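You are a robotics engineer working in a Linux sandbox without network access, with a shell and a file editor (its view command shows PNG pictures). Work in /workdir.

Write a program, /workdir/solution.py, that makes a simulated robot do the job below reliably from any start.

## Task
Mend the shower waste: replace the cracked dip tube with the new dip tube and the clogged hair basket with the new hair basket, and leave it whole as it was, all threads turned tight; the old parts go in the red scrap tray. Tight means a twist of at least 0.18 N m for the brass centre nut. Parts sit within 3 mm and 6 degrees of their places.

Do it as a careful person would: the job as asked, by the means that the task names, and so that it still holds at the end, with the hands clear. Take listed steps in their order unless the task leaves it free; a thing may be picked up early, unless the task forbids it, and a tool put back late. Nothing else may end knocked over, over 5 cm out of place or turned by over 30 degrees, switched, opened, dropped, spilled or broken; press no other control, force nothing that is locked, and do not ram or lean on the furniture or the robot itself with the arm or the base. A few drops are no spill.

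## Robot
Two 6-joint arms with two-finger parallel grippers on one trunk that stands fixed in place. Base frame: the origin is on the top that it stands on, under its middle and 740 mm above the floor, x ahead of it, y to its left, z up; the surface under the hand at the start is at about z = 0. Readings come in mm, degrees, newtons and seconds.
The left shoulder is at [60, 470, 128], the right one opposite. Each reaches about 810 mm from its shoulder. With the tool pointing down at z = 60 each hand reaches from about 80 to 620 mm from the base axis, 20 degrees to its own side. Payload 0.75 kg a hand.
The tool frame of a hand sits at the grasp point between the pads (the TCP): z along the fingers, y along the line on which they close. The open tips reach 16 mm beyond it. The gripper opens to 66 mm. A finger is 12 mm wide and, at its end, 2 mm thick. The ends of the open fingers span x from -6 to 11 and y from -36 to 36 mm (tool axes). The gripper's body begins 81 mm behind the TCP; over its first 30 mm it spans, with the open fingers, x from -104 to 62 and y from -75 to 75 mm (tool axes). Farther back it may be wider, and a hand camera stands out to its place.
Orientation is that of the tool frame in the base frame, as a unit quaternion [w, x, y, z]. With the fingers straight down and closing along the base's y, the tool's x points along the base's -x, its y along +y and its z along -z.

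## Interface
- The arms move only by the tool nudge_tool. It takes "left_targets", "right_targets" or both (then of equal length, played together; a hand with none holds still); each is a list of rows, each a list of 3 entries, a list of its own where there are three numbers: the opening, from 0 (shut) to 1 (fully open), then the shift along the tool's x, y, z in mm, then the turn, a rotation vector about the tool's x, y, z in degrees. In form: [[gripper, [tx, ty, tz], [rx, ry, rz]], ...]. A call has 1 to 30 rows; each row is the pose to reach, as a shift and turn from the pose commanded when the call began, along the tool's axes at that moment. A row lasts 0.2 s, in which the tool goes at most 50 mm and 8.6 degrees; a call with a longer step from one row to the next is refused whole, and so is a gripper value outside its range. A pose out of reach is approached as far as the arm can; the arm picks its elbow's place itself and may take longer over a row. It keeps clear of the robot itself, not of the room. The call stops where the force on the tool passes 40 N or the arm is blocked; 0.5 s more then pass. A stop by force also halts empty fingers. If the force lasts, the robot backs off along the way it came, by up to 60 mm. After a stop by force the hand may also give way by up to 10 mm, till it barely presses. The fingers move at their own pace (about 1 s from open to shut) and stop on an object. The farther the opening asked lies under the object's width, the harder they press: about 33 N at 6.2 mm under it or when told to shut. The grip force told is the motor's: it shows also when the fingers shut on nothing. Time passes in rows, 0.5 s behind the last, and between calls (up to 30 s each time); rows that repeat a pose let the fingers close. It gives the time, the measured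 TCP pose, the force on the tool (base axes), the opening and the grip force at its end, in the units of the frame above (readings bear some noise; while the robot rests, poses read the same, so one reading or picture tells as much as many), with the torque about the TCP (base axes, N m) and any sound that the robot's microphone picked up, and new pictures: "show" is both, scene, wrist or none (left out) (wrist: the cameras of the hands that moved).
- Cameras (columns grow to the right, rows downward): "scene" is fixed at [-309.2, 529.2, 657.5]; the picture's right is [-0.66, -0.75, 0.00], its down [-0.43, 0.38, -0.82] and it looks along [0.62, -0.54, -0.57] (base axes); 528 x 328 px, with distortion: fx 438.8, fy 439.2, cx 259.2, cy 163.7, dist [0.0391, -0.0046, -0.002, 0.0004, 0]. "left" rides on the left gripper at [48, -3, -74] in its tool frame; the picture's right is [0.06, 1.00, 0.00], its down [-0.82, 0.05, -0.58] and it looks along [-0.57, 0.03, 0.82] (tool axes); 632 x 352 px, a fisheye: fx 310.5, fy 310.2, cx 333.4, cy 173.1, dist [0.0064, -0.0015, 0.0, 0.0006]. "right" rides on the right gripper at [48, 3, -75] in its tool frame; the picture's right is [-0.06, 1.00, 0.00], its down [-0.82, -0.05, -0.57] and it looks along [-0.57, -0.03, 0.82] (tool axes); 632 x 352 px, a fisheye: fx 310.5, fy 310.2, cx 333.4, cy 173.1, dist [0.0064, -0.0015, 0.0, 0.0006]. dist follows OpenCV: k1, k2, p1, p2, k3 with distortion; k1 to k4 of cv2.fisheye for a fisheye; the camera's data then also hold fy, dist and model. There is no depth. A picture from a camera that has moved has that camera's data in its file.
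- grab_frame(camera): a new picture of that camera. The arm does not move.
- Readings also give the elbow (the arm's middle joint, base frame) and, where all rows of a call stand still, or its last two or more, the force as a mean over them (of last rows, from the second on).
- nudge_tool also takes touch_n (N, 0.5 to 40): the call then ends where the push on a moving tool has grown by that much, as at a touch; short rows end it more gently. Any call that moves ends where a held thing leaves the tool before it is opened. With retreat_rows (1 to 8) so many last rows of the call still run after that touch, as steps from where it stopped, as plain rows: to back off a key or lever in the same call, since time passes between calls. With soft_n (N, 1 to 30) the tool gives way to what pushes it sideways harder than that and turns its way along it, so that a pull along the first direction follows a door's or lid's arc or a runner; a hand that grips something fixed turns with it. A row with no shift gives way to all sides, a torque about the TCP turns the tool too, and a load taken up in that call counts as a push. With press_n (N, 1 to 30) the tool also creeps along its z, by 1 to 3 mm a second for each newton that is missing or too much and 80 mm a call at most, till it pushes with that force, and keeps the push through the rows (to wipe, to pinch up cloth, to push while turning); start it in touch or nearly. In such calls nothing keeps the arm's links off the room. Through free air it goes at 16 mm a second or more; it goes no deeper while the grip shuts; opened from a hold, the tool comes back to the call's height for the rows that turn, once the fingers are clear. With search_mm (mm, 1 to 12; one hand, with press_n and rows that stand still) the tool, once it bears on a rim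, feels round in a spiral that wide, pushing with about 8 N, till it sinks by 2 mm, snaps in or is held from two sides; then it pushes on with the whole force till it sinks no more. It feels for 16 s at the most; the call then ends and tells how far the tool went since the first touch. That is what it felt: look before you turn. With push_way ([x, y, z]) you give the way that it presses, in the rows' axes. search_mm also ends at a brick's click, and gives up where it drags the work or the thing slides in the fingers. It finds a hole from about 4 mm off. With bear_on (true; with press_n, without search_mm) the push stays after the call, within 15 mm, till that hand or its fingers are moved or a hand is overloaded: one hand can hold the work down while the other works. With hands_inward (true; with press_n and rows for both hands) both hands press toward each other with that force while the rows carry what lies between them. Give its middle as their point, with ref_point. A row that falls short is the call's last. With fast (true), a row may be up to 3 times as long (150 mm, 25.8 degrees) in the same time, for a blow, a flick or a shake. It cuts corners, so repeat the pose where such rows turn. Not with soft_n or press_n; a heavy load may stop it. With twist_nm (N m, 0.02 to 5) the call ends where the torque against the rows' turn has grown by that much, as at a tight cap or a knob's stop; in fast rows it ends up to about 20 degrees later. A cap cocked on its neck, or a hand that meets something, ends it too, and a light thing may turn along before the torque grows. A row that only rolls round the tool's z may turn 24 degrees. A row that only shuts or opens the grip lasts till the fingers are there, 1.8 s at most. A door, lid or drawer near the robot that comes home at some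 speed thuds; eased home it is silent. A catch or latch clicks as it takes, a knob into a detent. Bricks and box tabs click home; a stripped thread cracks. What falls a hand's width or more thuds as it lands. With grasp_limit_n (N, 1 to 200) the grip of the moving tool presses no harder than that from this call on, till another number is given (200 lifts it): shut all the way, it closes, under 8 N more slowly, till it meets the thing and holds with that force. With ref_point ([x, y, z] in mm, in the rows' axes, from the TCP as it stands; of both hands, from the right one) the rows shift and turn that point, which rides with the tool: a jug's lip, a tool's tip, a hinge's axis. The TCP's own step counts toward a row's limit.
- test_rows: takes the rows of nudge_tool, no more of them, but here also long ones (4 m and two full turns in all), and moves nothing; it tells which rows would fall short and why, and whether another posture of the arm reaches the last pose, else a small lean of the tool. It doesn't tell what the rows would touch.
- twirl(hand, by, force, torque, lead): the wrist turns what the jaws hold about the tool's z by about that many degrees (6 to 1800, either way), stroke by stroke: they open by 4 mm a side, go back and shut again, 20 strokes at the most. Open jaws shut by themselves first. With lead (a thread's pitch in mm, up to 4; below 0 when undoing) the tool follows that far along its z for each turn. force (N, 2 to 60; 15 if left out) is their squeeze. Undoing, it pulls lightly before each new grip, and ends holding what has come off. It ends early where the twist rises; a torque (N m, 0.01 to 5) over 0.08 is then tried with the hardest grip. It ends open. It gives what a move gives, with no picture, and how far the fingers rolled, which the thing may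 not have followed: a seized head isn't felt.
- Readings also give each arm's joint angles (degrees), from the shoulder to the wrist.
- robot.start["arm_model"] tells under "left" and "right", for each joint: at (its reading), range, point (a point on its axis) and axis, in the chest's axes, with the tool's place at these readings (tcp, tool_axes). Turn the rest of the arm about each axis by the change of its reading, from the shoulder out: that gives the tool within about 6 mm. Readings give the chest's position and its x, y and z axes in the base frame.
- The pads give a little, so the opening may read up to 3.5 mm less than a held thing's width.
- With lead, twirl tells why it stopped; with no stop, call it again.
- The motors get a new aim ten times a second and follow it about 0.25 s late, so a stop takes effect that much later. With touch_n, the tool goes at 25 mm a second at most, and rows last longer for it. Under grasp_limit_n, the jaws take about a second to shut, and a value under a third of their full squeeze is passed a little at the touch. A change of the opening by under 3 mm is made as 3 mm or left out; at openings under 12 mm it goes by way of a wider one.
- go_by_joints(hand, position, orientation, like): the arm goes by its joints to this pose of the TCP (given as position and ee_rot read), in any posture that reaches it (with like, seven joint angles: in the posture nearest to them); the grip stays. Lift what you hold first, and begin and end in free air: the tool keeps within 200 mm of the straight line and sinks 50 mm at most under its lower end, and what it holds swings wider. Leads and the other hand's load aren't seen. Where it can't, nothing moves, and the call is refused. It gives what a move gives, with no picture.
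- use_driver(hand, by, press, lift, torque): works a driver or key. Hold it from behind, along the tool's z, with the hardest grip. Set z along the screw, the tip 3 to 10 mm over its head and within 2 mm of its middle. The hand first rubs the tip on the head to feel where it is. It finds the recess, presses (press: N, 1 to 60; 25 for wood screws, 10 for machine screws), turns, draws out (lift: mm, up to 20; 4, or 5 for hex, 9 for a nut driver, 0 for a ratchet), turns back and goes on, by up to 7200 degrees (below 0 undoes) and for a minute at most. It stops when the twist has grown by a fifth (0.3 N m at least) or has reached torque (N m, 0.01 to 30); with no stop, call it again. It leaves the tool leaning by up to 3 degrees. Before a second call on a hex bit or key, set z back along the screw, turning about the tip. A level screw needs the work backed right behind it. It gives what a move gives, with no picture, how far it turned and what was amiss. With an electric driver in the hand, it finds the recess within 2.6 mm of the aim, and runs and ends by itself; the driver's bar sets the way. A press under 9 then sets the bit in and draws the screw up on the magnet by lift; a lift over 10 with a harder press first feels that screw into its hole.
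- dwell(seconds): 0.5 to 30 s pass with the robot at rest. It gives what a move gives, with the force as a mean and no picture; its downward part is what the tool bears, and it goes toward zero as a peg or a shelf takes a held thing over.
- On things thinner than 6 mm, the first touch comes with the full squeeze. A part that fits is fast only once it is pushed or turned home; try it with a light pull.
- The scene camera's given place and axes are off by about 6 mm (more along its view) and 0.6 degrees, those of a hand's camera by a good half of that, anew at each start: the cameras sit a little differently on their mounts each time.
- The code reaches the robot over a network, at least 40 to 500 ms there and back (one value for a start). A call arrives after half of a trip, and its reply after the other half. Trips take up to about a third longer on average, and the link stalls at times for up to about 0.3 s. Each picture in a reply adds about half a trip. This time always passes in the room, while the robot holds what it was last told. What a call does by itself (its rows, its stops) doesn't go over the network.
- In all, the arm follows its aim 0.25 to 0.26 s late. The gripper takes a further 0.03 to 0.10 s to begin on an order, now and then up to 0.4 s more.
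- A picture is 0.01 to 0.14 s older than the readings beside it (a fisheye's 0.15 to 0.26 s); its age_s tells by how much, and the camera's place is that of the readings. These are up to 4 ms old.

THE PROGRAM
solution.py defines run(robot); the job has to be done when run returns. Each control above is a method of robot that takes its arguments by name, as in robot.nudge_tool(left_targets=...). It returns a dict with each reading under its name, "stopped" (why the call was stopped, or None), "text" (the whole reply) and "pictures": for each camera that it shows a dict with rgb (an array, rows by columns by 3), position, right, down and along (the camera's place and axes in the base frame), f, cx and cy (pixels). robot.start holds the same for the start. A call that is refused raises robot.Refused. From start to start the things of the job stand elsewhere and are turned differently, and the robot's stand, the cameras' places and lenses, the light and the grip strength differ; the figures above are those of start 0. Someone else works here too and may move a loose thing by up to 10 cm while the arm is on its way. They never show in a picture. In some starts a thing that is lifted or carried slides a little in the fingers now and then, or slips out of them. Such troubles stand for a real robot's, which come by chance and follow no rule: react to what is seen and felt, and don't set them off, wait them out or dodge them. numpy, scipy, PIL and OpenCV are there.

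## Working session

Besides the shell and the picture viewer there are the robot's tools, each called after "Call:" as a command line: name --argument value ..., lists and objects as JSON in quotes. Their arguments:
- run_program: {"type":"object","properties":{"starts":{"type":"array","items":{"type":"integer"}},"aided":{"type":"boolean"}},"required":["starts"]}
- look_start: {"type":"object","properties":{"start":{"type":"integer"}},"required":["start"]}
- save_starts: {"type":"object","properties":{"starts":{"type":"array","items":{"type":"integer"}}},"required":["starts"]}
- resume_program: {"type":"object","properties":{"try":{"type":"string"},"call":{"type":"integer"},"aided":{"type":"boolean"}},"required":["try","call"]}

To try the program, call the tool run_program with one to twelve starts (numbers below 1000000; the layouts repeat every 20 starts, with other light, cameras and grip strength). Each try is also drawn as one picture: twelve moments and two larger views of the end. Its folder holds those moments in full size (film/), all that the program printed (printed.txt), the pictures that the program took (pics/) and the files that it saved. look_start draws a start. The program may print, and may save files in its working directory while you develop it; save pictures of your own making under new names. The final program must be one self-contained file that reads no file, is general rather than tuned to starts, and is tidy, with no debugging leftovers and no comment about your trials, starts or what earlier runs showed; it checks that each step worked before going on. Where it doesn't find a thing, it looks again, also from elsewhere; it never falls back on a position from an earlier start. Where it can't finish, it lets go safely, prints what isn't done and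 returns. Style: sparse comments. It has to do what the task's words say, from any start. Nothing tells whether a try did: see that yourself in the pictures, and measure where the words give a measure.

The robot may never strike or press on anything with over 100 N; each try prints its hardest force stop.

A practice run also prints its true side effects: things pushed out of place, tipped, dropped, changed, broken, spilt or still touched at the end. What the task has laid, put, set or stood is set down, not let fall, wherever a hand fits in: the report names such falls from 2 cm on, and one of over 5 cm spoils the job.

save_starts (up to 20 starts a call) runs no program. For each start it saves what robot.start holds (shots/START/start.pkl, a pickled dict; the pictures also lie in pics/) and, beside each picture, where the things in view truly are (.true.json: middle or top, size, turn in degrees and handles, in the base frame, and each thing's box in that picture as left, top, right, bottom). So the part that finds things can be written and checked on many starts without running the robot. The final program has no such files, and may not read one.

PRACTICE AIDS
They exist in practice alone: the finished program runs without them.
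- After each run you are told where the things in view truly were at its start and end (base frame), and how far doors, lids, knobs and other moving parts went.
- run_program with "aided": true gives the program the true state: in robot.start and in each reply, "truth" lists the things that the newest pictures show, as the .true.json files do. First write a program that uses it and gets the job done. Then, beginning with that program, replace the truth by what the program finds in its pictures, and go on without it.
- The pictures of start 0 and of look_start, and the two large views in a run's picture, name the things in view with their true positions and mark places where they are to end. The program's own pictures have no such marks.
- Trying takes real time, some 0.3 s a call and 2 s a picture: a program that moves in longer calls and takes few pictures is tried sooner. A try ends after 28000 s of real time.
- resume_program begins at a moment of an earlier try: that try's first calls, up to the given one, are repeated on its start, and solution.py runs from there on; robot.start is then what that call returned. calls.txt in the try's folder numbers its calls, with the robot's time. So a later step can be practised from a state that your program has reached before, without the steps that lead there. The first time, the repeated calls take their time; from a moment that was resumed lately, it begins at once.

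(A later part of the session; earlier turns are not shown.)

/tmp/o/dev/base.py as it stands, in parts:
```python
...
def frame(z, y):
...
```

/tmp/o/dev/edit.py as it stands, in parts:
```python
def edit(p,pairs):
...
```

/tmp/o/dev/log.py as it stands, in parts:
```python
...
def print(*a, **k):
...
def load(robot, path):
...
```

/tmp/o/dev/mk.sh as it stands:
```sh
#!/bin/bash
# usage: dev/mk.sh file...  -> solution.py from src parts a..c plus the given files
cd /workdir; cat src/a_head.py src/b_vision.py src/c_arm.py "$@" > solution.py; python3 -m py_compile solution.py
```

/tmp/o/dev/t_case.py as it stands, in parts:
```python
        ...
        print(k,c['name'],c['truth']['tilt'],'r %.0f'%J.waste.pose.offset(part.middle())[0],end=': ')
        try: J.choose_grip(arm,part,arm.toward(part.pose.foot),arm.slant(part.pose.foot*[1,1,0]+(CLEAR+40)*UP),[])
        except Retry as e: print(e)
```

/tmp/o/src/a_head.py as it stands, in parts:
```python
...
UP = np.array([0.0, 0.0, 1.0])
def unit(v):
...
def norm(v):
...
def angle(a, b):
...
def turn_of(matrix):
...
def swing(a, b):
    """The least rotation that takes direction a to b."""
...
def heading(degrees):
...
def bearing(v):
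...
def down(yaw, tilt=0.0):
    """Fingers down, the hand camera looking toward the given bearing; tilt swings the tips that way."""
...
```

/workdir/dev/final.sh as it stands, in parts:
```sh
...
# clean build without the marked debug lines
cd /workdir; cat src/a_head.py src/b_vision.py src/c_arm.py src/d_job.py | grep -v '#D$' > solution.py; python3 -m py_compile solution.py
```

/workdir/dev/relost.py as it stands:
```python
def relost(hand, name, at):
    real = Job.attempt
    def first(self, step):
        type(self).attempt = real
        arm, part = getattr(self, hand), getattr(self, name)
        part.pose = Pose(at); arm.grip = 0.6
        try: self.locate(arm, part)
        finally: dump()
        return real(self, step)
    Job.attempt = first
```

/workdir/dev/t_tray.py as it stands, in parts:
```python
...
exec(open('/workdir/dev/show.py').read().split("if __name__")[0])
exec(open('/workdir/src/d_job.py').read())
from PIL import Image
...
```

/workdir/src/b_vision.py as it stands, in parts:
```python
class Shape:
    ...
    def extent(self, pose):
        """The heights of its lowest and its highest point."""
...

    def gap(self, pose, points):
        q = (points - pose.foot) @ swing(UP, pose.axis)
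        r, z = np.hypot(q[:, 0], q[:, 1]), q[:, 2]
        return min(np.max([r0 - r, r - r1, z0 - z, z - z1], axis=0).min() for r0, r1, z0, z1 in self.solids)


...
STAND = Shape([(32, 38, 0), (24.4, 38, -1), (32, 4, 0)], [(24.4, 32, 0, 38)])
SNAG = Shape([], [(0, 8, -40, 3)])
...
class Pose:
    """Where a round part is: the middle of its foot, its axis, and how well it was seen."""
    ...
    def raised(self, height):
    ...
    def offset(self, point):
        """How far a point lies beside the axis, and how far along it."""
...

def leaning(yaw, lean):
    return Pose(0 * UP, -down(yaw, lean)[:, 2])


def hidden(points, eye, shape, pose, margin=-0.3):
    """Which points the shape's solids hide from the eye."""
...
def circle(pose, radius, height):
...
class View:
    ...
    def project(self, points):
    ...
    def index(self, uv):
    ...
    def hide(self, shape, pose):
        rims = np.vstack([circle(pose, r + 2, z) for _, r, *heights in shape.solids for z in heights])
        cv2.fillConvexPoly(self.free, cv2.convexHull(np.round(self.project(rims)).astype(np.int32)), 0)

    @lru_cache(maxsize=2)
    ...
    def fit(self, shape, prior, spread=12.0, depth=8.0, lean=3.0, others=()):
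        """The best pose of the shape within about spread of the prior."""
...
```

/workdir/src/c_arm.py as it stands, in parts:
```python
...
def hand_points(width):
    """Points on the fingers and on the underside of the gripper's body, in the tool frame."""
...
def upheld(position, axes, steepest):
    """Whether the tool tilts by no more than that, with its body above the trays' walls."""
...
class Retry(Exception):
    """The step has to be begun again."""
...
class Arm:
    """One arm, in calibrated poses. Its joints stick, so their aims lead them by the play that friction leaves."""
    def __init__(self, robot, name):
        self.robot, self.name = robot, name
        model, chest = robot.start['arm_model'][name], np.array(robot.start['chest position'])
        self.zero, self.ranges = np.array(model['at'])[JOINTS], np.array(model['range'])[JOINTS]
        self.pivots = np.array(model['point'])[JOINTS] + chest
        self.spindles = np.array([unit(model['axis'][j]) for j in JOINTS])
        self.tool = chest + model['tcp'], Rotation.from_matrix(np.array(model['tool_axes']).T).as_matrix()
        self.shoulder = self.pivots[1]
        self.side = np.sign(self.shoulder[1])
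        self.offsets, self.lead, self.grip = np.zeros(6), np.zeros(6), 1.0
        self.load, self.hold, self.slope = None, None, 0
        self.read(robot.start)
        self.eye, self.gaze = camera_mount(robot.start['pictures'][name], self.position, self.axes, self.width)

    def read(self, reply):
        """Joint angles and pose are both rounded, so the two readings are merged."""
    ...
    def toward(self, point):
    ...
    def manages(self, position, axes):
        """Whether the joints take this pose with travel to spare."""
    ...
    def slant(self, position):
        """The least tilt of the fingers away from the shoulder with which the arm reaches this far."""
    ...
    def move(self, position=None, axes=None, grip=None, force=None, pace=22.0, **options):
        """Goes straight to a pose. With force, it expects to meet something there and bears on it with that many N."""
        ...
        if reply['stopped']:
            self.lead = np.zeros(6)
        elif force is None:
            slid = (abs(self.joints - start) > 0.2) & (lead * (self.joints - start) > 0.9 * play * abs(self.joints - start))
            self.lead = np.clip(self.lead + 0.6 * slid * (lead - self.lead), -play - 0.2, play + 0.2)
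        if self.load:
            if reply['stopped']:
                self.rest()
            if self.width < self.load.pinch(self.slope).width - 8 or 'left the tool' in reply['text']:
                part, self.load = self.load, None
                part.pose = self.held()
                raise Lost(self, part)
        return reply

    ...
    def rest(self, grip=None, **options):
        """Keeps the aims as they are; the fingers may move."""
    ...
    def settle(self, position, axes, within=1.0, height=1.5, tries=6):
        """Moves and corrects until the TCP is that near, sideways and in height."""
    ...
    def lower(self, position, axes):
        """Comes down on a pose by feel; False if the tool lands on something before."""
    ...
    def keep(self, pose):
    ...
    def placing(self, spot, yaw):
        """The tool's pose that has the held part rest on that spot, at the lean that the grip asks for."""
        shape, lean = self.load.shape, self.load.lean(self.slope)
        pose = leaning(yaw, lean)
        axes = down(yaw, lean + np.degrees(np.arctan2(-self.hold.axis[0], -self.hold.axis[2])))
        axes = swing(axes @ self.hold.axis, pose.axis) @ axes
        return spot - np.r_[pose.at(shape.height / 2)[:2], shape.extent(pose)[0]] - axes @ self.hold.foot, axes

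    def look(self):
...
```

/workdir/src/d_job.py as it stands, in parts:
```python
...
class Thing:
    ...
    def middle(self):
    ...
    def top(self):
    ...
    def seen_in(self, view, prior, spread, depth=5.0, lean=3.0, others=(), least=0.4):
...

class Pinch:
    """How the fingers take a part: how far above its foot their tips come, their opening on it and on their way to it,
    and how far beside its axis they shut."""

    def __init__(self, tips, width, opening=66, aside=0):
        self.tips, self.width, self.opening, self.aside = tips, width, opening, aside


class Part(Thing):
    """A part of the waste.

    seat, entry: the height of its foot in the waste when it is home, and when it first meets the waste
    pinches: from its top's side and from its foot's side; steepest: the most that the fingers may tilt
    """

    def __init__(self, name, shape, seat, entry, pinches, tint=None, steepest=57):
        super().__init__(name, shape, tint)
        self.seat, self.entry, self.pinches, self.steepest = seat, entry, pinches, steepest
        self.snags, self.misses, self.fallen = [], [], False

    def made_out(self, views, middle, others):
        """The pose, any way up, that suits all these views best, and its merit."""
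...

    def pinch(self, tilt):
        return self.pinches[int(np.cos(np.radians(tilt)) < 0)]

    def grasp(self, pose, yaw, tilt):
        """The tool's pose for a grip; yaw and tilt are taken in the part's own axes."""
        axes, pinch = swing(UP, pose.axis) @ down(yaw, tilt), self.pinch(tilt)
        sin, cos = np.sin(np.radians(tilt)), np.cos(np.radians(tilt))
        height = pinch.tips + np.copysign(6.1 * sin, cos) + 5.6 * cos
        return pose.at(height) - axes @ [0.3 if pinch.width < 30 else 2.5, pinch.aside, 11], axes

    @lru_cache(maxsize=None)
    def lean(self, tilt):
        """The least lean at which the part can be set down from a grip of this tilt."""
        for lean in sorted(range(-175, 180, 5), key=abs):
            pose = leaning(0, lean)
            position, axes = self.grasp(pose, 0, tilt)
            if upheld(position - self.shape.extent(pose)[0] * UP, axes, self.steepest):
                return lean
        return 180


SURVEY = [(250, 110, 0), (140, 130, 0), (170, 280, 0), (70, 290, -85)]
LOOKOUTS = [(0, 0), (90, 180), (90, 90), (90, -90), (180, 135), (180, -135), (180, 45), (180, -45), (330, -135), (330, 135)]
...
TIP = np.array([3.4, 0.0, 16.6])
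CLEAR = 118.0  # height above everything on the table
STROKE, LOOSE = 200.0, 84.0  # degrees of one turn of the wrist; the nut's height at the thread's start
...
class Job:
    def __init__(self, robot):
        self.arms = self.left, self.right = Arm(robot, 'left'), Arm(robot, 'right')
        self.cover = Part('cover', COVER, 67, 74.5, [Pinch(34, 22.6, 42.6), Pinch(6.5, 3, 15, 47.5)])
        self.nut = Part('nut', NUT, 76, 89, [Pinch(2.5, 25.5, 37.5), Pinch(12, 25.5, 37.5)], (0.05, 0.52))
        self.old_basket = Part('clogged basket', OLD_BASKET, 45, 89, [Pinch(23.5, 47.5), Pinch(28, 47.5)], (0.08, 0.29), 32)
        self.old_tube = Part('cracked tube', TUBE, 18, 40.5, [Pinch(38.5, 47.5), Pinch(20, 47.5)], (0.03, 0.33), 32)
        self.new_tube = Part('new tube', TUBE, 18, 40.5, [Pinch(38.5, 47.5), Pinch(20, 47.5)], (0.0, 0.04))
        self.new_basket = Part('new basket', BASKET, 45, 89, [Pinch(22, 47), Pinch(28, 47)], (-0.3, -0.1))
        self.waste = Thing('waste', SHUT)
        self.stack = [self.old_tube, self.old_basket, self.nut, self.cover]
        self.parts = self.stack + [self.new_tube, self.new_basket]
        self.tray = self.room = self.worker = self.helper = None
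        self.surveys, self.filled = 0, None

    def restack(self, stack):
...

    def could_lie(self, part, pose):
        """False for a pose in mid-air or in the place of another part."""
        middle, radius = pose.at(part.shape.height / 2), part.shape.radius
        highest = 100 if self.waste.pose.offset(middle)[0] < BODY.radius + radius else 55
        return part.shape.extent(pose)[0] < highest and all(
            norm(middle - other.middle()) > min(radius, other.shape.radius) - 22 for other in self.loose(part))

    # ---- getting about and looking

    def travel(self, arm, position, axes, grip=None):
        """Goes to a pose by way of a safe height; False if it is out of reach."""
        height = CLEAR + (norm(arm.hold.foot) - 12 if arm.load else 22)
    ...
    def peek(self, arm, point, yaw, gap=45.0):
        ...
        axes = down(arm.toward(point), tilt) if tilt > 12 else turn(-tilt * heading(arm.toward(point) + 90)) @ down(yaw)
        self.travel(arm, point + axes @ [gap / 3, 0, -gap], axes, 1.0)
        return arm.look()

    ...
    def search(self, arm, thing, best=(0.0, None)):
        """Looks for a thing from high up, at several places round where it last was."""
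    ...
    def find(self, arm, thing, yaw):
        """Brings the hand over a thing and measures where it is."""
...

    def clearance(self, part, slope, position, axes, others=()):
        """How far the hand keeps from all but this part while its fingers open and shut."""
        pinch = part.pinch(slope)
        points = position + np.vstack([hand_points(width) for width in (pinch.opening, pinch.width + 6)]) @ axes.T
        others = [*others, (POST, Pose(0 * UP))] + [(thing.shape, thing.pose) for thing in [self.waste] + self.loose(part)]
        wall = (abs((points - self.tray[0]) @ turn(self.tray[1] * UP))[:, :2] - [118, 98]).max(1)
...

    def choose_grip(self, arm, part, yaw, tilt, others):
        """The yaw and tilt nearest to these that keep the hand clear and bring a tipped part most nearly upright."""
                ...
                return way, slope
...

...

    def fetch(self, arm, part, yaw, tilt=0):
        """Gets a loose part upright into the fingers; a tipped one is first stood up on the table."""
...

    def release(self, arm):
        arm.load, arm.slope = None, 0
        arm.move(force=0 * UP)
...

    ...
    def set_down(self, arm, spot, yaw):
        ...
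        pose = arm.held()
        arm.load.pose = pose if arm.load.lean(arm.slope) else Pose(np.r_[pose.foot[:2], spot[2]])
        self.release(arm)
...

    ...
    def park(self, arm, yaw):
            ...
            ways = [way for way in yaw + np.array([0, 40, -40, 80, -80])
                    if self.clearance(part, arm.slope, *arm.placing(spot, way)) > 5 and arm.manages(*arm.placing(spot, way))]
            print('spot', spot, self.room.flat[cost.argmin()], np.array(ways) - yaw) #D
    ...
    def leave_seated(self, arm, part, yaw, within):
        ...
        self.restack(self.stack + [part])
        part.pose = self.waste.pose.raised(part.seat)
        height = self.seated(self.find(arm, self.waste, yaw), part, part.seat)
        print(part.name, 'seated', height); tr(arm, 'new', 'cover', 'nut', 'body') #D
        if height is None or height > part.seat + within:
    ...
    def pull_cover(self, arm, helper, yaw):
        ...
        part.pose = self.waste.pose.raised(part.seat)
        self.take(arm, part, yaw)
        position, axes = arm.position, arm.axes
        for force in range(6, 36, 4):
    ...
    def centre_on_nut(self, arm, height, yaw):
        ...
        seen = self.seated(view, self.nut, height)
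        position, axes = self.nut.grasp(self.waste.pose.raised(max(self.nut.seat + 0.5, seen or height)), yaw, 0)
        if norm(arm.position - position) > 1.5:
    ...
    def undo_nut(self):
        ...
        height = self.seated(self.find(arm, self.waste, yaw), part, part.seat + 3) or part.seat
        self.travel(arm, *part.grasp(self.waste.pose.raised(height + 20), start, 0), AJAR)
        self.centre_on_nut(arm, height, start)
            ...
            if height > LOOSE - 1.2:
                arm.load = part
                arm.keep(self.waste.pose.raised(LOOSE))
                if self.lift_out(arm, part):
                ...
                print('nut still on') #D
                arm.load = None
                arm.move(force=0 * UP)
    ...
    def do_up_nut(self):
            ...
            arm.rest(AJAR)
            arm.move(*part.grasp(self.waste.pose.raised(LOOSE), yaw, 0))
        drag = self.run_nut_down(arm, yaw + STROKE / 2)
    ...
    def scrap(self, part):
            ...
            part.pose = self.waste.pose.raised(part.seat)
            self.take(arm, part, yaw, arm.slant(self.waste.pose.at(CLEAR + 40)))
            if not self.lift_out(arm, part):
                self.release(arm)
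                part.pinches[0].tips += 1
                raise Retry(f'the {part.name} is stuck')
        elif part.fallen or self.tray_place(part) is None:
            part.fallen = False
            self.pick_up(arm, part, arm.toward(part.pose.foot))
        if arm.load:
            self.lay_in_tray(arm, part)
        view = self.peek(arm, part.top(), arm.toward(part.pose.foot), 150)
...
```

View /workdir/runs/058_start293/film.png

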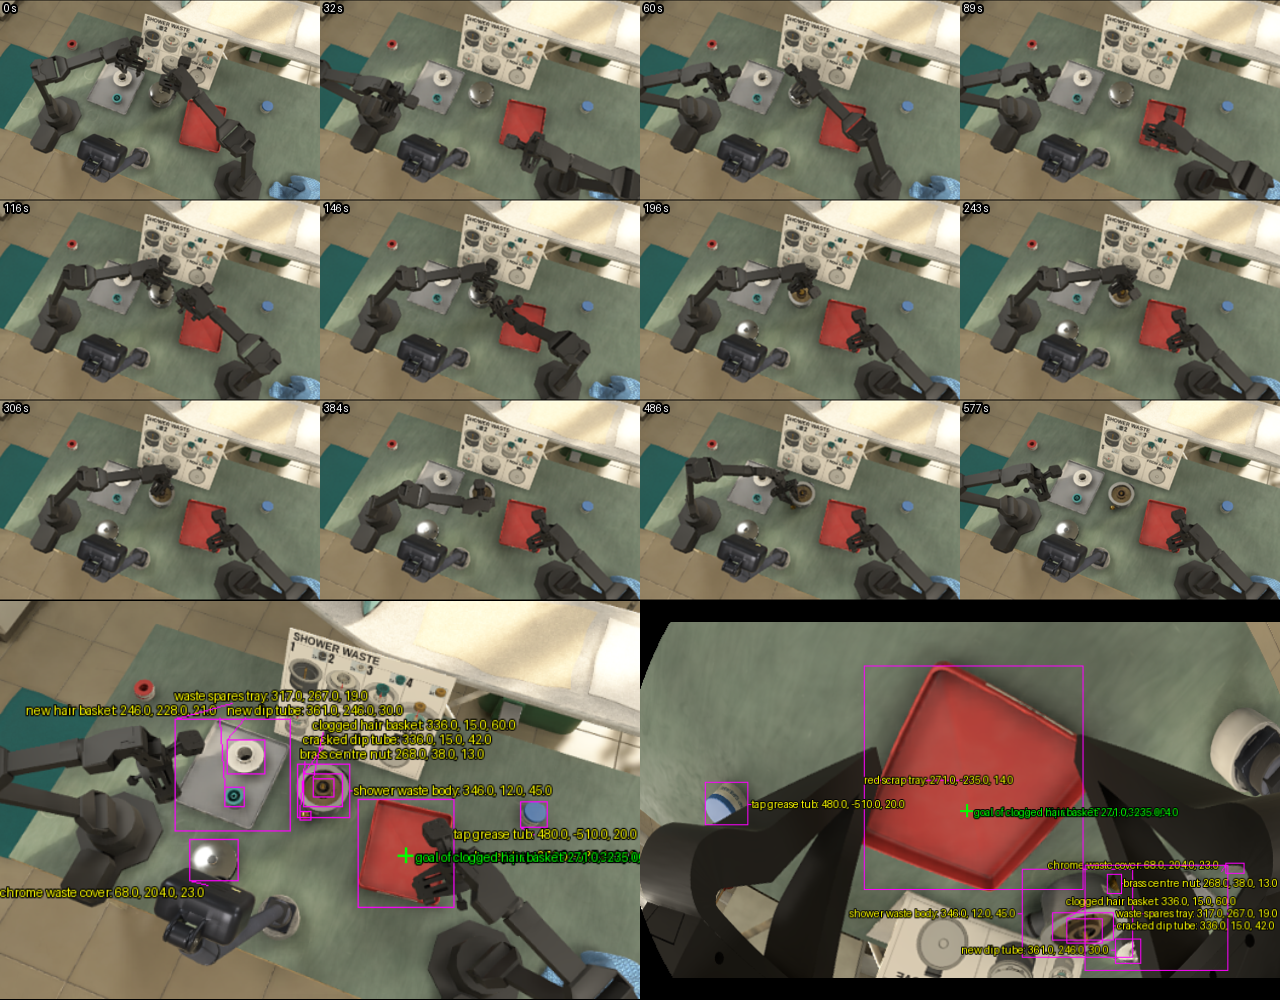

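```bash
cd /workdir && cp -r src old/src_058 && python3 - <<'E'
exec(open('dev/edit.py').read())
edit('src/b_vision.py',[('''    def gap(self, pose, points):''','''    def hull(self, pose, margin=0.0):
        return np.vstack([circle(pose, r + margin, z) for _, r, *ends in self.solids for z in ends])

    def gap(self, pose, points):'''),
('''        rims = np.vstack([circle(pose, r + 2, z) for _, r, *heights in shape.solids for z in heights])
        cv2.fillConvexPoly(self.free, cv2.convexHull(np.round(self.project(rims)).astype(np.int32)), 0)
''','''        cv2.fillConvexPoly(self.free, cv2.convexHull(np.round(self.project(shape.hull(pose, 2))).astype(np.int32)), 0)
'''),
('''def leaning(yaw, lean):
    return Pose(0 * UP, -down(yaw, lean)[:, 2])


''','')])
edit('src/c_arm.py',[("self.load, self.hold, self.slope = None, None, 0","self.load = self.grasp = self.hold = None"),
("self.load.pinch(self.slope).width - 8","self.grasp.width - 8"),
('''        shape, lean = self.load.shape, self.load.lean(self.slope)
        pose = leaning(yaw, lean)
        axes = down(yaw, lean + np.degrees(np.arctan2(-self.hold.axis[0], -self.hold.axis[2])))
''','''        shape, axes = self.load.shape, down(yaw, self.grasp.tilt + self.grasp.lean)
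        pose = Pose(0 * UP, axes @ self.grasp.axes[2])
'''),("at the lean that the grip asks for","at the lean that the grasp asks for")])
edit('src/d_job.py',[
('''class Pinch:
    """How the fingers take a part: how far above its foot their tips come, their opening on it and on their way to it,
    and how far beside its axis they shut."""

    def __init__(self, tips, width, opening=66, aside=0):
        self.tips, self.width, self.opening, self.aside = tips, width, opening, aside
''','''class Grasp:
    """The tool's pose in a part's own axes, the fingers' opening on the part and on their way to it,
    their tilt from its axis, and the lean at which the part can be set down again."""

    def __init__(self, position, axes, width, opening, tilt, lean=0):
        self.position, self.axes, self.width, self.opening, self.tilt, self.lean = position, axes, width, opening, tilt, lean

    def at(self, pose):
        axes = swing(UP, pose.axis)
        return pose.foot + axes @ self.position, axes @ self.axes

    def points(self, pose, width):
        position, axes = self.at(pose)
        return position + hand_points(width) @ axes.T
'''),
('''    pinches: from its top's side and from its foot's side; steepest: the most that the fingers may tilt
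''','''    pinches: from its top's side and from its foot's side, each with the fingertips' height above its foot,
        the fingers' opening on it and on their way to it, and how far beside its axis they shut
    steepest: the most that the fingers may tilt from the vertical
'''),
('''    def pinch(self, tilt):
        return self.pinches[int(np.cos(np.radians(tilt)) < 0)]

    def grasp(self, pose, yaw, tilt):
        """The tool's pose for a grip; yaw and tilt are taken in the part's own axes."""
        axes, pinch = swing(UP, pose.axis) @ down(yaw, tilt), self.pinch(tilt)
        sin, cos = np.sin(np.radians(tilt)), np.cos(np.radians(tilt))
        height = pinch.tips + np.copysign(6.1 * sin, cos) + 5.6 * cos
        return pose.at(height) - axes @ [0.3 if pinch.width < 30 else 2.5, pinch.aside, 11], axes
''','''    def grasp(self, yaw, tilt=0, lean=None):
        axes, sin, cos = down(yaw, tilt), np.sin(np.radians(tilt)), np.cos(np.radians(tilt))
        tips, width, opening, aside = self.pinches[int(cos < 0)]
        position = (tips + np.copysign(6.1 * sin, cos) + 5.6 * cos) * UP - axes @ [0.3 if width < 30 else 2.5, aside, 11]
        return Grasp(position, axes, width, opening, tilt, self.lean(tilt) if lean is None else lean)

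    def face_grasp(self, yaw, side):
        """Takes a part that lies on its side by its two faces."""
        axes, height = frame(heading(yaw), side * UP), self.shape.height
        return Grasp(height / 2 * UP - axes @ [2.5, 0, 11], axes, height - 1, height + 12, 90, -90)
'''),
('''        """The least lean at which the part can be set down from a grip of this tilt."""
        for lean in sorted(range(-175, 180, 5), key=abs):
            pose = leaning(0, lean)
            position, axes = self.grasp(pose, 0, tilt)
''','''        """The least lean at which the part can be set down from a grasp of this tilt."""
        for lean in sorted(range(-175, 180, 5), key=abs):
            pose = Pose(0 * UP, -down(0, lean)[:, 2])
            position, axes = self.grasp(0, tilt, lean).at(pose)
'''),
('''[Pinch(34, 22.6, 42.6), Pinch(6.5, 3, 15, 47.5)])''','''[[34, 22.6, 42.6, 0], [6.5, 3, 15, 47.5]])'''),
('''[Pinch(2.5, 25.5, 37.5), Pinch(12, 25.5, 37.5)]''','''[[2.5, 25.5, 37.5, 0], [12, 25.5, 37.5, 0]]'''),
('''[Pinch(23.5, 47.5), Pinch(28, 47.5)]''','''[[23.5, 47.5, 66, 0], [28, 47.5, 66, 0]]'''),
('''[Pinch(38.5, 47.5), Pinch(20, 47.5)], (0.03''','''[[38.5, 47.5, 66, 0], [20, 47.5, 66, 0]], (0.03'''),
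('''[Pinch(38.5, 47.5), Pinch(20, 47.5)], (0.0,''','''[[38.5, 47.5, 66, 0], [20, 47.5, 66, 0]], (0.0,'''),
('''[Pinch(22, 47), Pinch(28, 47)]''','''[[22, 47, 66, 0], [28, 47, 66, 0]]'''),
("part.pinches[0].tips += 1","part.pinches[0][0] += 1"),
('''        self.travel(arm, point + axes @ [gap / 3, 0, -gap], axes, 1.0)
''','''        position = point + axes @ [gap / 3, 0, -gap]
        while self.overhang(position + hand_points(66) @ axes.T, 100):
            position += axes @ [3, 0, -9]
        self.travel(arm, position, axes, 1.0)
'''),
('''    # ---- getting about and looking
''','''    def overhang(self, points, height, inner=0):
        """How far the points below that height have to go outward to pass the waste's flange."""
        radii = np.linalg.norm((points[points[:, 2] < height] - self.waste.pose.foot)[:, :2], axis=1)
        return 78 - radii[radii >= inner].min(initial=78)

    # ---- getting about and looking
'''),
('''    def clearance(self, part, slope, position, axes, others=()):
        """How far the hand keeps from all but this part while its fingers open and shut."""
        pinch = part.pinch(slope)
        points = position + np.vstack([hand_points(width) for width in (pinch.opening, pinch.width + 6)]) @ axes.T
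''','''    def clearance(self, part, grasp, position, axes, others=()):
        """How far the hand keeps from all but this part while it comes down and its fingers open and shut."""
        points = position + np.vstack([hand_points(width) for width in (grasp.opening, grasp.width + 6)]) @ axes.T
        points = np.vstack([points, points + rise(part, position) * UP])
'''),
])
s=open('src/d_job.py').read()
a=s.index("    def choose_grip("); b=s.index("    def fetch(")
s=s[:a]+'''    def choose_grasp(self, arm, part, yaw, tilt, others):
        """The grasp nearest to this yaw and tilt that keeps the hand clear and brings a tipped part most nearly upright."""
        pose, options = part.pose, []
        ways, floor = (bearing(pose.axis) if pose.tipped else yaw) + np.arange(0, 360, 15), min(5, part.shape.extent(pose)[0])
        grasps = [(part.grasp(way, slope), 0) for way in ways for slope in range(tilt - 180, tilt + 180, 5)]
        if part.shape.radius < 30 and (part.misses or self.waste.pose.offset(part.middle())[0] < 100):
            grasps += [(part.face_grasp(way, side), -12) for way in ways for side in (1, -1)]
        for grasp, cost in grasps:
            position, axes = grasp.at(pose)
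            swivel = angle(axes[:, 1], heading(yaw + 90))
            if swivel < 165 and upheld(position, axes, max(tilt + 1, part.steepest)):
                points = grasp.points(pose, grasp.width + 4)
                if part.shape.gap(pose, points) > 0.5 and points[:, 2].min() > floor:
                    cost += abs(grasp.tilt - tilt) / 6 + angle(axes[:, 2], -UP) / 8 + abs(grasp.lean) / 6 + swivel / 100
                    cost += 10 * sum(norm(turn_of(axes @ missed.T)) < 40 for missed in part.misses)
                    room = self.clearance(part, grasp, position, axes, others)
                    options.append((cost - 2 * min(5, room) - 8 * min(1, room), grasp))
        for cost, grasp in sorted(options, key=lambda option: option[0]):
            if arm.manages(*grasp.at(pose)):
                print('grip cost %.1f yaw %.0f slope %d lean %d width %d tool %.0f room %.1f' % (cost, bearing(-grasp.at(pose)[1][:, 0]) - yaw, grasp.tilt, grasp.lean, grasp.width, angle(grasp.at(pose)[1][:, 2], -UP), self.clearance(part, grasp, *grasp.at(pose), others))) #D
                return grasp
        raise Retry(f'the {part.name} lies where it cannot be gripped')

    def take(self, arm, part, grasp, outward=0 * UP):
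        """Shuts the fingers on a part that was just seen; they come down that far outward of it."""
        position, axes = grasp.at(part.pose)
        there = self.travel(arm, position + rise(part, position) * UP + outward, axes, grasp.opening / 66)
        if there and part.fallen:
            part.pose = Pose((part.seen_in(arm.look(), part.pose, 10, 5, 1.5) or part.pose).foot, part.pose.axis)
        for _ in range(3 * there):
            position = grasp.at(part.pose)[0]
            arm.settle(position + rise(part, position) * UP, axes, 1.5, 4, 2)
            if not arm.lower(position, axes):
                part.snags += [Pose(arm.position + arm.axes @ (TIP + [0, side * arm.width / 2, 0])) for side in (1, -1)]
                break
            arm.settle(position, axes, 1.0, 1.0, 3)
            pose = part.seen_in(arm.look(), part.pose, 6, 2, 1.5, least=0.3)
            if pose is None:
                break
            part.pose = Pose(pose.foot, part.pose.axis)
            miss = grasp.at(part.pose)[0] - arm.position
            if norm(miss[:2]) < 2.5 and abs(miss[2]) < 2:
                arm.keep(part.pose)
                arm.hold.foot[1] = -grasp.position @ grasp.axes[:, 1]
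                arm.rest(0.0)
                if abs(arm.width - grasp.width) < 4:
                    arm.load, arm.grasp, part.snags, part.misses = part, grasp, [], []
                    return
                break
        part.misses.append(axes)
        self.release(arm)
        raise Retry(f'the {part.name} could not be gripped')

    def pick_up(self, arm, part, yaw, tilt=0):
        """Lifts a loose part however it lies; False if the grasp had to be a crooked one."""
        if len(part.misses) % 4 == 3:
            part.pose = self.search(arm, part, (0.5, part.pose))
        stand = self.find(arm, part, yaw).fit(STAND, Pose(part.pose.foot * [1, 1, 0]), 80, 1, 0.5)
        others = [(SNAG, snag) for snag in part.snags] + [(STAND, stand)] * (stand.score > 0.42)
        tilt = max(tilt, arm.slant(part.pose.foot * [1, 1, 0] + (CLEAR + 40) * UP))
        grasp = self.choose_grasp(arm, part, yaw, tilt, others)
        points = np.vstack([grasp.points(part.pose, grasp.opening), part.shape.hull(part.pose)])
        outward = self.overhang(points, 68, 52) * heading(bearing(part.middle() - self.waste.pose.foot))
        self.take(arm, part, grasp, outward)
        arm.move(arm.position + 20 * UP + outward)
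        arm.move(arm.position + 30 * UP)
        return -10 <= grasp.tilt - tilt <= 15

'''+s[b:]
open('src/d_job.py','w').write(s)
edit('src/d_job.py',[
("arm.load, arm.slope = None, 0","arm.load = None"),
("pose if arm.load.lean(arm.slope) else","pose if arm.grasp.lean else"),
("self.clearance(part, arm.slope, *arm.placing(spot, way))","self.clearance(part, arm.grasp, *arm.placing(spot, way))"),
('''        part.pose = self.waste.pose.raised(part.seat)
        self.take(arm, part, yaw)
''','''        part.pose = self.waste.pose.raised(part.seat)
        self.take(arm, part, part.grasp(yaw))
'''),
("            self.take(arm, part, yaw)\n","            self.take(arm, part, part.grasp(yaw))\n"),
("self.nut.grasp(self.waste.pose.raised(max(self.nut.seat + 0.5, seen or height)), yaw, 0)","self.nut.grasp(yaw).at(self.waste.pose.raised(max(self.nut.seat + 0.5, seen or height)))"),
("part.grasp(self.waste.pose.raised(height + 20), start, 0)","part.grasp(start).at(self.waste.pose.raised(height + 20))"),
("                arm.load = part\n","                arm.load, arm.grasp = part, part.grasp(yaw)\n"),
("part.grasp(self.waste.pose.raised(LOOSE), yaw, 0)","part.grasp(yaw).at(self.waste.pose.raised(LOOSE))"),
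("self.take(arm, part, yaw, arm.slant(self.waste.pose.at(CLEAR + 40)))","self.take(arm, part, part.grasp(yaw, arm.slant(self.waste.pose.at(CLEAR + 40))))"),
('''            part.fallen = False
            self.pick_up(arm, part, arm.toward(part.pose.foot))
''','''            self.pick_up(arm, part, arm.toward(part.pose.foot))
            part.fallen = False
'''),
('''SURVEY = [''','''def rise(part, position):
    """How far the tool has to be lifted from a grasp for its tips to clear the part."""
    return max(22, part.top()[2] - position[2] + 28)


SURVEY = ['''),
])
E
grep -n "slope\|pinch\|leaning" src/*.py dev/slip.py dev/log.py | cut -c1-170
```

```text
src/d_job.py:41:    pinches: from its top's side and from its foot's side, each with the fingertips' height above its foot,
src/d_job.py:46:    def __init__(self, name, shape, seat, entry, pinches, tint=None, steepest=57):
src/d_job.py:48:        self.seat, self.entry, self.pinches, self.steepest = seat, entry, pinches, steepest
src/d_job.py:67:        tips, width, opening, aside = self.pinches[int(cos < 0)]
src/d_job.py:302:        grasps = [(part.grasp(way, slope), 0) for way in ways for slope in range(tilt - 180, tilt + 180, 5)]
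src/d_job.py:317:                print('grip cost %.1f yaw %.0f slope %d lean %d width %d tool %.0f room %.1f' % (cost, bearing(-grasp.at(pose)[1][:, 0]) - yaw, grasp.til
src/d_job.py:721:                part.pinches[0][0] += 1
dev/slip.py:34:                rows = [[0.0 if i < row else min(1, (self.load.pinch(self.slope).width + 12) / 66), ((q - p) @ a).tolist(), turn_of(a.T @ b).tolist()] for 
dev/slip.py:54:    if getattr(self, 'forced', False) and self.load: self.grip = min(1, (self.load.pinch(self.slope).width + 12) / 66)
```

```bash
cd /workdir && sed -i 's/self.load.pinch(self.slope).width/self.grasp.width/' dev/slip.py && sed -i 's/J.choose_grip/J.choose_grasp/' dev/t_case.py && cat > dev/t_tight.py <<'E'
import sys; sys.argv=sys.argv[:1]+['none']+sys.argv[1:]
exec(open('/workdir/dev/t_case.py').read())
import types
R=types.SimpleNamespace(start=pickle.load(open('shots/0/start.pkl','rb'))); arm=Arm(R,'left')
J.tray=(np.array([900,900,4.]),0); J.waste.pose=Pose([338,15,0]); J.restack([J.old_tube,J.old_basket])
for q in J.parts: q.pose=Pose([900,900,0])
def case(part,name,mid,axis):
    part.pose=Pose(np.array(mid)-unit(axis)*part.shape.height/2,axis); t0=time.time(); print('%-28s'%name,end=' ')
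    try:
        g=J.choose_grasp(arm,part,arm.toward(part.pose.foot),arm.slant(part.pose.foot*[1,1,0]+(CLEAR+40)*UP),[])
    except Retry as e: print(e)
w=J.waste.pose
for b in (160,100,220,280,30):
    case(J.nut,f'side tang r69 b{b}',w.at(13.4)+69*heading(b),heading(b+90))
    case(J.nut,f'side skew r70 b{b}',w.at(13.4)+70*heading(b),heading(b+45))
    case(J.nut,f'side rad r62 b{b}',w.at(13.4)+62*heading(b),heading(b))
    case(J.nut,f'up r69 b{b}',w.at(7)+69*heading(b),UP)
    case(J.nut,f'down r69 b{b}',w.at(7)+69*heading(b),-UP)
    case(J.nut,f'in gap tang b{b}',w.at(70)+37*heading(b),heading(b+90))
    case(J.nut,f'in gap rad b{b}',w.at(68.4)+40*heading(b),heading(b))
    case(J.new_basket,f'basket side tang b{b}',w.at(22)+80*heading(b),heading(b+90)+.2*UP)
E
time python3 dev/t_tight.py; grep -A3 "examined" runs/048_start83/dev.txt | head -12 | cut -c1-150
```

```text
side tang r69 b160           grip cost 4.2 yaw 43 slope 90 lean -90 width 13 tool 30 room 5.8
side skew r70 b160           grip cost 8.0 yaw 88 slope -50 lean 20 width 25 tool 40 room 1.0
side rad r62 b160            grip cost -0.9 yaw 43 slope -50 lean 20 width 25 tool 40 room 7.2
up r69 b160                  grip cost -11.7 yaw 45 slope 20 lean 0 width 25 tool 20 room 6.6
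down r69 b160                grip cost 29.0 yaw 34 slope -140 lean 110 width 25 tool 40 room 8.3
in gap tang b160             grip cost 6.4 yaw 41 slope 90 lean -90 width 13 tool 15 room 2.9
in gap rad b160              grip cost 29.6 yaw 41 slope -35 lean 5 width 25 tool 55 room -1.6
basket side tang b160        grip cost 2.8 yaw 46 slope 90 lean -90 width 29 tool 19 room 10.3
side tang r69 b100           grip cost 4.0 yaw -25 slope 90 lean -90 width 13 tool 30 room 5.8
side skew r70 b100           grip cost 7.3 yaw 20 slope -50 lean 20 width 25 tool 40 room 1.0
side rad r62 b100            grip cost -1.1 yaw -24 slope -50 lean 20 width 25 tool 40 room 7.2
up r69 b100                  grip cost -11.9 yaw -30 slope 20 lean 0 width 25 tool 20 room 5.5
down r69 b100                grip cost 28.7 yaw -5 slope -140 lean 110 width 25 tool 40 room 5.2
in gap tang b100             grip cost 4.1 yaw 156 slope 90 lean -90 width 13 tool 0 room 3.7
in gap rad b100              grip cost 14.2 yaw 157 slope 95 lean -55 width 25 tool 5 room 2.5
basket side tang b100        grip cost 2.6 yaw -24 slope 90 lean -90 width 29 tool 19 room 10.3
side tang r69 b220           grip cost 15.4 yaw 106 slope 90 lean -90 width 13 tool 15 room 0.5
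side skew r70 b220           grip cost 22.2 yaw 60 slope 90 lean -90 width 13 tool 45 room 0.1
side rad r62 b220            grip cost 2.9 yaw 114 slope -56 lean 25 width 25 tool 37 room 4.4
up r69 b220                  grip cost -13.0 yaw 105 slope 16 lean 0 width 25 tool 16 room 4.8
down r69 b220                grip cost 29.7 yaw 96 slope -139 lean 105 width 25 tool 41 room 8.3
in gap tang b220             grip cost 3.0 yaw -77 slope 90 lean -90 width 13 tool 0 room 3.7
in gap rad b220              grip cost 12.4 yaw -78 slope 92 lean -50 width 25 tool 2 room 2.0
basket side tang b220        grip cost 3.1 yaw 110 slope 90 lean -90 width 29 tool 19 room 10.3
side tang r69 b280           grip cost 36.7 yaw -18 slope 90 lean -90 width 13 tool 15 room -2.0
side skew r70 b280           grip cost 43.0 yaw 25 slope 88 lean -45 width 25 tool 30 room -2.0
side rad r62 b280            grip cost 43.4 yaw -19 slope 101 lean -60 width 25 tool 11 room -1.8
up r69 b280                  grip cost 20.6 yaw -30 slope 18 lean 0 width 25 tool 18 room -1.8
down r69 b280                grip cost 63.4 yaw 151 slope 153 lean -110 width 25 tool 27 room -1.8
in gap tang b280             grip cost 6.0 yaw 161 slope 90 lean -90 width 13 tool 15 room 2.9
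in gap rad b280              grip cost 11.2 yaw -20 slope 95 lean -55 width 25 tool 5 room 2.5
basket side tang b280        grip cost 35.2 yaw 48 slope 55 lean -5 width 47 tool 47 room -2.2
side tang r69 b30            grip cost 4.1 yaw -99 slope 90 lean -90 width 13 tool 30 room 5.8
side skew r70 b30            grip cost 5.7 yaw -53 slope -46 lean 15 width 25 tool 44 room 1.6
side rad r62 b30             grip cost -0.1 yaw -97 slope -48 lean 20 width 25 tool 42 room 7.7
up r69 b30                   grip cost -11.0 yaw -90 slope 22 lean 0 width 25 tool 22 room 5.7
down r69 b30                 grip cost 28.9 yaw -84 slope -138 lean 105 width 25 tool 42 room 6.8
in gap tang b30              grip cost 2.7 yaw 85 slope 90 lean -90 width 13 tool 0 room 3.7
in gap rad b30               grip cost 12.5 yaw 85 slope 92 lean -50 width 25 tool 2 room 2.0
basket side tang b30         grip cost 30.8 yaw 196 slope 53 lean 0 width 47 tool 48 room -1.6
examined 0.59 (array([110. , 173.2,  22.6]), 0)
     T chrome waste cover [109.0, 174.0, 23.0] yaw -130.0 tilt 0 [0.0, 45.0]
Again: the cover got away.
[s1.pkl call 89]
--
examined 0.6 (array([108.9, 169. ,  22.3]), 1)
     T chrome waste cover [108.0, 170.0, 23.0] yaw -129.0 tilt 0 [0.0, 45.0]
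Again: the cover got away.
[s1.pkl call 118]
--
examined 0.73 (array([331. ,  55.2,  59.4]), 0)
     T clogged hair basket [330.0, 55.0, 60.0] yaw -134.0 tilt 0 [45.0, 75.0]
real	0m18.134s
user	0m17.194s
sys	0m1.018s
```

```bash
cd /workdir && echo "relost('left','nut',[290,40,120]); resume('058_start293', 2); _STOP=3" > /tmp/extra.py; dev/mk.sh src/d_job.py dev/log.py dev/relost.py /tmp/extra.py
```

```text
(no output)
```

Call:
resume_program --try "058_start293" --call 137 --aided true

```text
start 293: the program ran to its end; ended at 1014 s after 271 calls; force stops 2, the hardest at 43 N; side effects: none; picture: runs/059_start293/film.png
truly, at the start (base frame, mm): shower waste body middle [348.0, 12.0, 45.0], turned -106.0 degrees; new dip tube middle [361.0, 246.0, 30.0], turned -91.0 degrees; new hair basket middle [246.0, 228.0, 21.0], turned -91.0 degrees; chrome waste cover middle [338.0, 15.0, 90.0], turned -106.0 degrees; red scrap tray top [271.0, -235.0, 4.0], turned -83.0 degrees; waste spares tray middle [317.0, 267.0, 19.0], turned -91.0 degrees; red scrap tray middle [271.0, -235.0, 14.0], turned -83.0 degrees; shower waste leaflet middle [571.0, 3.0, 133.0], turned -90.0 degrees
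truly, at the end (base frame, mm): shower waste body middle [376.0, -10.0, 45.0], turned -93.0 degrees; new dip tube middle [361.0, 246.0, 30.0], turned -91.0 degrees; new hair basket middle [246.0, 228.0, 21.0], turned -91.0 degrees; brass centre nut middle [130.0, 124.0, 7.0], turned -75.0 degrees; chrome waste cover middle [68.0, 204.0, 23.0], turned -106.0 degrees; cracked dip tube middle [366.0, -10.0, 42.0], turned -93.0 degrees; clogged hair basket middle [366.0, -10.0, 60.0], turned -93.0 degrees; red scrap tray top [271.0, -235.0, 4.0], turned -83.0 degrees; red scrap tray middle [271.0, -235.0, 14.0], turned -83.0 degrees; waste spares tray middle [317.0, 267.0, 19.0], turned -91.0 degrees; tap grease tub middle [480.0, -510.0, 20.0], turned -110.0 degrees
t630 Again: the nut could not be gripped.
t661 Again: the nut could not be gripped.
t697 Again: the nut could not be gripped.
t771 Again: the nut could not be gripped.
```

```bash
cd /workdir && d=$(ls -d runs/*_start293 | tail -1); echo $d; cat $d/dev.txt | cut -c1-190
```

```text
runs/059_start293
1 t314 locate left nut
4 t318 search left nut
6 t325 examine left nut
examined 0.33 (array([278.4,  42. ,  21.6]), 66)
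     T brass centre nut [272.0, 36.0, 13.0] yaw 119.0 tilt 90 [-3.0, 30.0]
13 t348 examine left nut
examined 0.4 (array([339.9,  20.7,  88.3]), 154)
     T brass centre nut [272.0, 36.0, 13.0] yaw 119.0 tilt 90 [-3.0, 30.0]
21 t375 examine left nut
examined 0.32 (array([371.5,  -9.5,  53.3]), 64)
     T brass centre nut [272.0, 36.0, 13.0] yaw 119.0 tilt 90 [-3.0, 30.0]
39 t428 examine left nut
examined 0.3 (array([341.7,  66.6, 120.4]), 88)
     T brass centre nut [272.0, 36.0, 13.0] yaw 119.0 tilt 90 [-3.0, 30.0]
51 t475 examine left nut
examined 0.39 (array([357.1, -27.5,  68.3]), 64)
     T brass centre nut [272.0, 36.0, 13.0] yaw 119.0 tilt 90 [-3.0, 30.0]
57 t497 examine left nut
examined 0.29 (array([362. , -12.8,  51.6]), 78)
     T brass centre nut [272.0, 36.0, 13.0] yaw 119.0 tilt 90 [-3.0, 30.0]
67 t522 examine left nut
examined 0.46 (array([-96.4,  96. ,  55.3]), 101)
     T brass centre nut [272.0, 36.0, 13.0] yaw 119.0 tilt 90 [-3.0, 30.0]
73 t546 undo_nut 
73 t546 pick_up left nut
  ! 74 552.8 left left hand out of reach, approached as far as the arm can: row 8 (row 8: the arm would meet the robot's body; short by 3.0 mm and 4.0 degrees)
  ! 75 553.8 left left hand out of reach, approached as far as the arm can: row 1 (row 1: the arm would meet the robot's body; short by 6.0 mm and 6.0 degrees)
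  ! 76 554.9 left left hand out of reach, approached as far as the arm can: row 1 (row 1: the arm would meet the robot's body; short by 4.0 mm and 6.0 degrees)
77 t556 search left nut
  ! 78 557.1 left left hand out of reach, approached as far as the arm can: row 1 (row 1: the arm would meet the robot's body; short by 33.0 mm and 6.0 degrees)
  ! 79 558.2 left left hand out of reach, approached as far as the arm can: row 1 (row 1: the arm would meet the robot's body; short by 26.0 mm and 6.0 degrees)
84 t577 examine left nut
examined 0.62 (array([273.2,  33.5,   9.3]), 89)
     T brass centre nut [272.0, 36.0, 13.0] yaw 119.0 tilt 90 [-3.0, 30.0]
grip cost 38.3 yaw -40 slope 90 lean -90 width 13 tool 15 room -1.8
94 t607 take left nut
  ! 98 617.4 left stopped in row 3 (left hand): the force on the tool passed its limit at 42 N (the readings are from after the stop); the commanded pose is now the measured one
  ! 102 622.9 left stopped in row 2 (left hand): the force on the tool passed its limit at 43 N (the readings are from after the stop); the commanded pose is now the measured one
  ! 103 624.6 left stopped in row 2 (left hand): the force on the tool changed by as much as was asked; the commanded pose now lies on the row's line, as far along as the tool got
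  ! 104 626.5 left stopped in row 3 (left hand): the force on the tool changed by as much as was asked; the commanded pose now lies on the row's line, as far along as the tool got
Again: the nut could not be gripped.
107 t630 undo_nut 
107 t630 pick_up left nut
grip cost 40.5 yaw 34 slope 60 lean -20 width 25 tool 41 room -2.2
111 t638 take left nut
  ! 118 653.4 left stopped in row 4 (left hand): the force on the tool changed by as much as was asked; the commanded pose now lies on the row's line, as far along as the tool got
  ! 119 655.2 left stopped in row 3 (left hand): the force on the tool changed by as much as was asked; the commanded pose now lies on the row's line, as far along as the tool got
  ! 120 657.0 left stopped in row 3 (left hand): the force on the tool changed by as much as was asked; the commanded pose now lies on the row's line, as far along as the tool got
Again: the nut could not be gripped.
123 t661 undo_nut 
123 t661 pick_up left nut
grip cost 49.8 yaw -134 slope -75 lean 45 width 25 tool 21 room -2.6
127 t670 take left nut
  ! 135 689.1 left stopped in row 4 (left hand): the force on the tool changed by as much as was asked; the commanded pose now lies on the row's line, as far along as the tool got
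  ! 136 691.1 left stopped in row 4 (left hand): the force on the tool changed by as much as was asked; the commanded pose now lies on the row's line, as far along as the tool got
  ! 137 693.1 left stopped in row 4 (left hand): the force on the tool changed by as much as was asked; the commanded pose now lies on the row's line, as far along as the tool got
Again: the nut could not be gripped.
140 t697 undo_nut 
140 t697 pick_up left nut
140 t697 search left nut
143 t706 examine left nut
examined 0.43 (array([361.8, -12.1,  63.8]), 108)
     T brass centre nut [272.0, 36.0, 13.0] yaw 119.0 tilt 90 [-3.0, 30.0]
grip cost 57.8 yaw 59 slope 60 lean -20 width 25 tool 33 room -4.0
156 t756 take left nut
Again: the nut could not be gripped.
163 t771 undo_nut 
163 t771 pick_up left nut
grip cost 59.8 yaw -40 slope 90 lean -90 width 13 tool 30 room -3.8
167 t780 take left nut
178 t802 park left
spot [132. 120.   0.] 75.98759 [  0.  40. -40.  80. -80.]
187 t820 examine left nut
examined 0.73 (array([131.3, 119. ,  11. ]), 90)
     T brass centre nut [132.0, 122.0, 13.0] yaw 160.0 tilt 90 [-6.0, 32.0]
199 t852 pick_up left nut
grip cost 1.0 yaw -80 slope -55 lean 25 width 25 tool 38 room 7.2
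203 t866 take left nut
  ! 215 892.3 left stopped in row 9 (left hand): the force on the tool changed by as much as was asked; the commanded pose now lies on the row's line, as far along as the tool got
  ! 222 904.1 left stopped in row 9 (left hand): the force on the tool changed by as much as was asked; the commanded pose now lies on the row's line, as far along as the tool got
229 t914 park left
spot [132. 120.   0.] 75.98759 [  0.  40. -40.  80.]
238 t934 examine left nut
examined 0.76 (array([143.3, 119.5,   5.6]), 1)
     T brass centre nut [144.0, 122.0, 7.0] yaw -75.0 tilt 0 [0.0, 14.0]
250 t966 pick_up left nut
grip cost -18.0 yaw -0 slope 0 lean 0 width 25 tool 0 room 20.8
254 t981 take left nut
263 t996 park left
spot [132. 120.   0.] 75.98759 [  0.  40. -40.  80. -80.]
270 t1008 leave 
```

```bash
cd /workdir && python3 dev/ls.py runs/059_start293 318 346 | grep look | cut -c1-250;  python3 dev/ls.py runs/059_start293 570 632 | cut -c1-220; python3 - <<'E'
import pickle
st,_=pickle.load(open('/workdir/runs/058_start293/s2.pkl','rb')); print(st['waste.pose'])
L=pickle.load(open('/workdir/runs/059_start293/log.pkl','rb')); print([(i,round(e['t'])) for i,e in enumerate(L) if e['t']<346 or 570<e['t']<640])
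E
```

```text
325 look 0 l w65.9 [373.4 -15.2   2.7] tilt0.1 0.36/1.00
334 look 1 l w65.9 [284.7  27.1   7.4] tilt92.0 0.43/1.00 | [276.9  42.7  18.9] tilt65.1 0.40/1.00 | [280.7  39.9  46.2] tilt99.6 0.21/1.00
343 look 2 l w65.9 [290.9  30.4   7.4] tilt92.3 0.42/1.00 | [276.5  48.5  20.8] tilt72.3 0.40/1.00 | [279.6  34.   45.3] tilt96.0 0.33/1.00
576   move l [123.2 114.8 226.2]
577 look 33 l w65.9 [278.9  39.1   3.7] tilt0.1 0.29/1.00
584   move l [299.2  66.7 131.7]
585 look 34 l w65.9 [280.4  38.8   8.7] tilt90.6 0.58/1.00 | [265.3  30.3   7.9] tilt90.1 0.59/1.00 | [275.2  36.   -3. ] tilt31.7 0.33/1.00
587   move l [299.6  66.9 137.8]
593   move l [234.4  37.4 136. ]
594 look 35 l w65.9 [282.8  38.7   8.9] tilt90.4 0.60/1.00 | [268.1  30.2   8.4] tilt90.9 0.60/1.00 | [275.2  37.2  -3.4] tilt29.9 0.38/1.00
598   move l [258.4  70.2 135.3]
599 look 36 l w65.9 [281.9  38.3   9.1] tilt90.8 0.68/1.00 | [266.5  29.6   8.8] tilt92.7 0.66/1.00 | [279.3  39.7  -2.9] tilt32.5 0.41/1.00
604   move l [259.   37.8 140.6]
606   move l [259.   38.2  67.7]
607 look 37 l w65.9 [267.1  30.9  10.7] tilt89.3 0.61/1.00 | [272.6 -44.7   0. ] tilt0.0 0.15/0.34
610   move l [258.5  38.7 139.8]
614   move l [252.6  36.7 140.1]
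616   move l [250.2  37.9  66. ]
617   move l [250.6  36.9  65.9]
618 look 38 l w25.9 [266.6  31.1  10.7] tilt89.2 0.41/0.61
620   move l [260.9  23.8  66. ]
622   move l [261.1  24.   65.9]
623   move l [260.7  23.   66.2]
625   move l [259.2  24.2  67.9]
626   move l [258.4  25.7  66. ]
628   move l [257.9  26.6  66.4]
630   move l [261.8  18.5  96.3]
('Pose', array([339.09674468,  13.46260084,  -0.87265536]), array([0., 0., 1.]))
[(0, 325), (1, 334), (2, 343), (33, 577), (34, 585), (35, 594), (36, 599), (37, 607), (38, 618), (39, 638)]
```

```bash
cd /workdir && python3 dev/show.py runs/059_start293 3 1 0 1 2 3 33 34 35 36 37 38 -n
```

```text
(no output)
```

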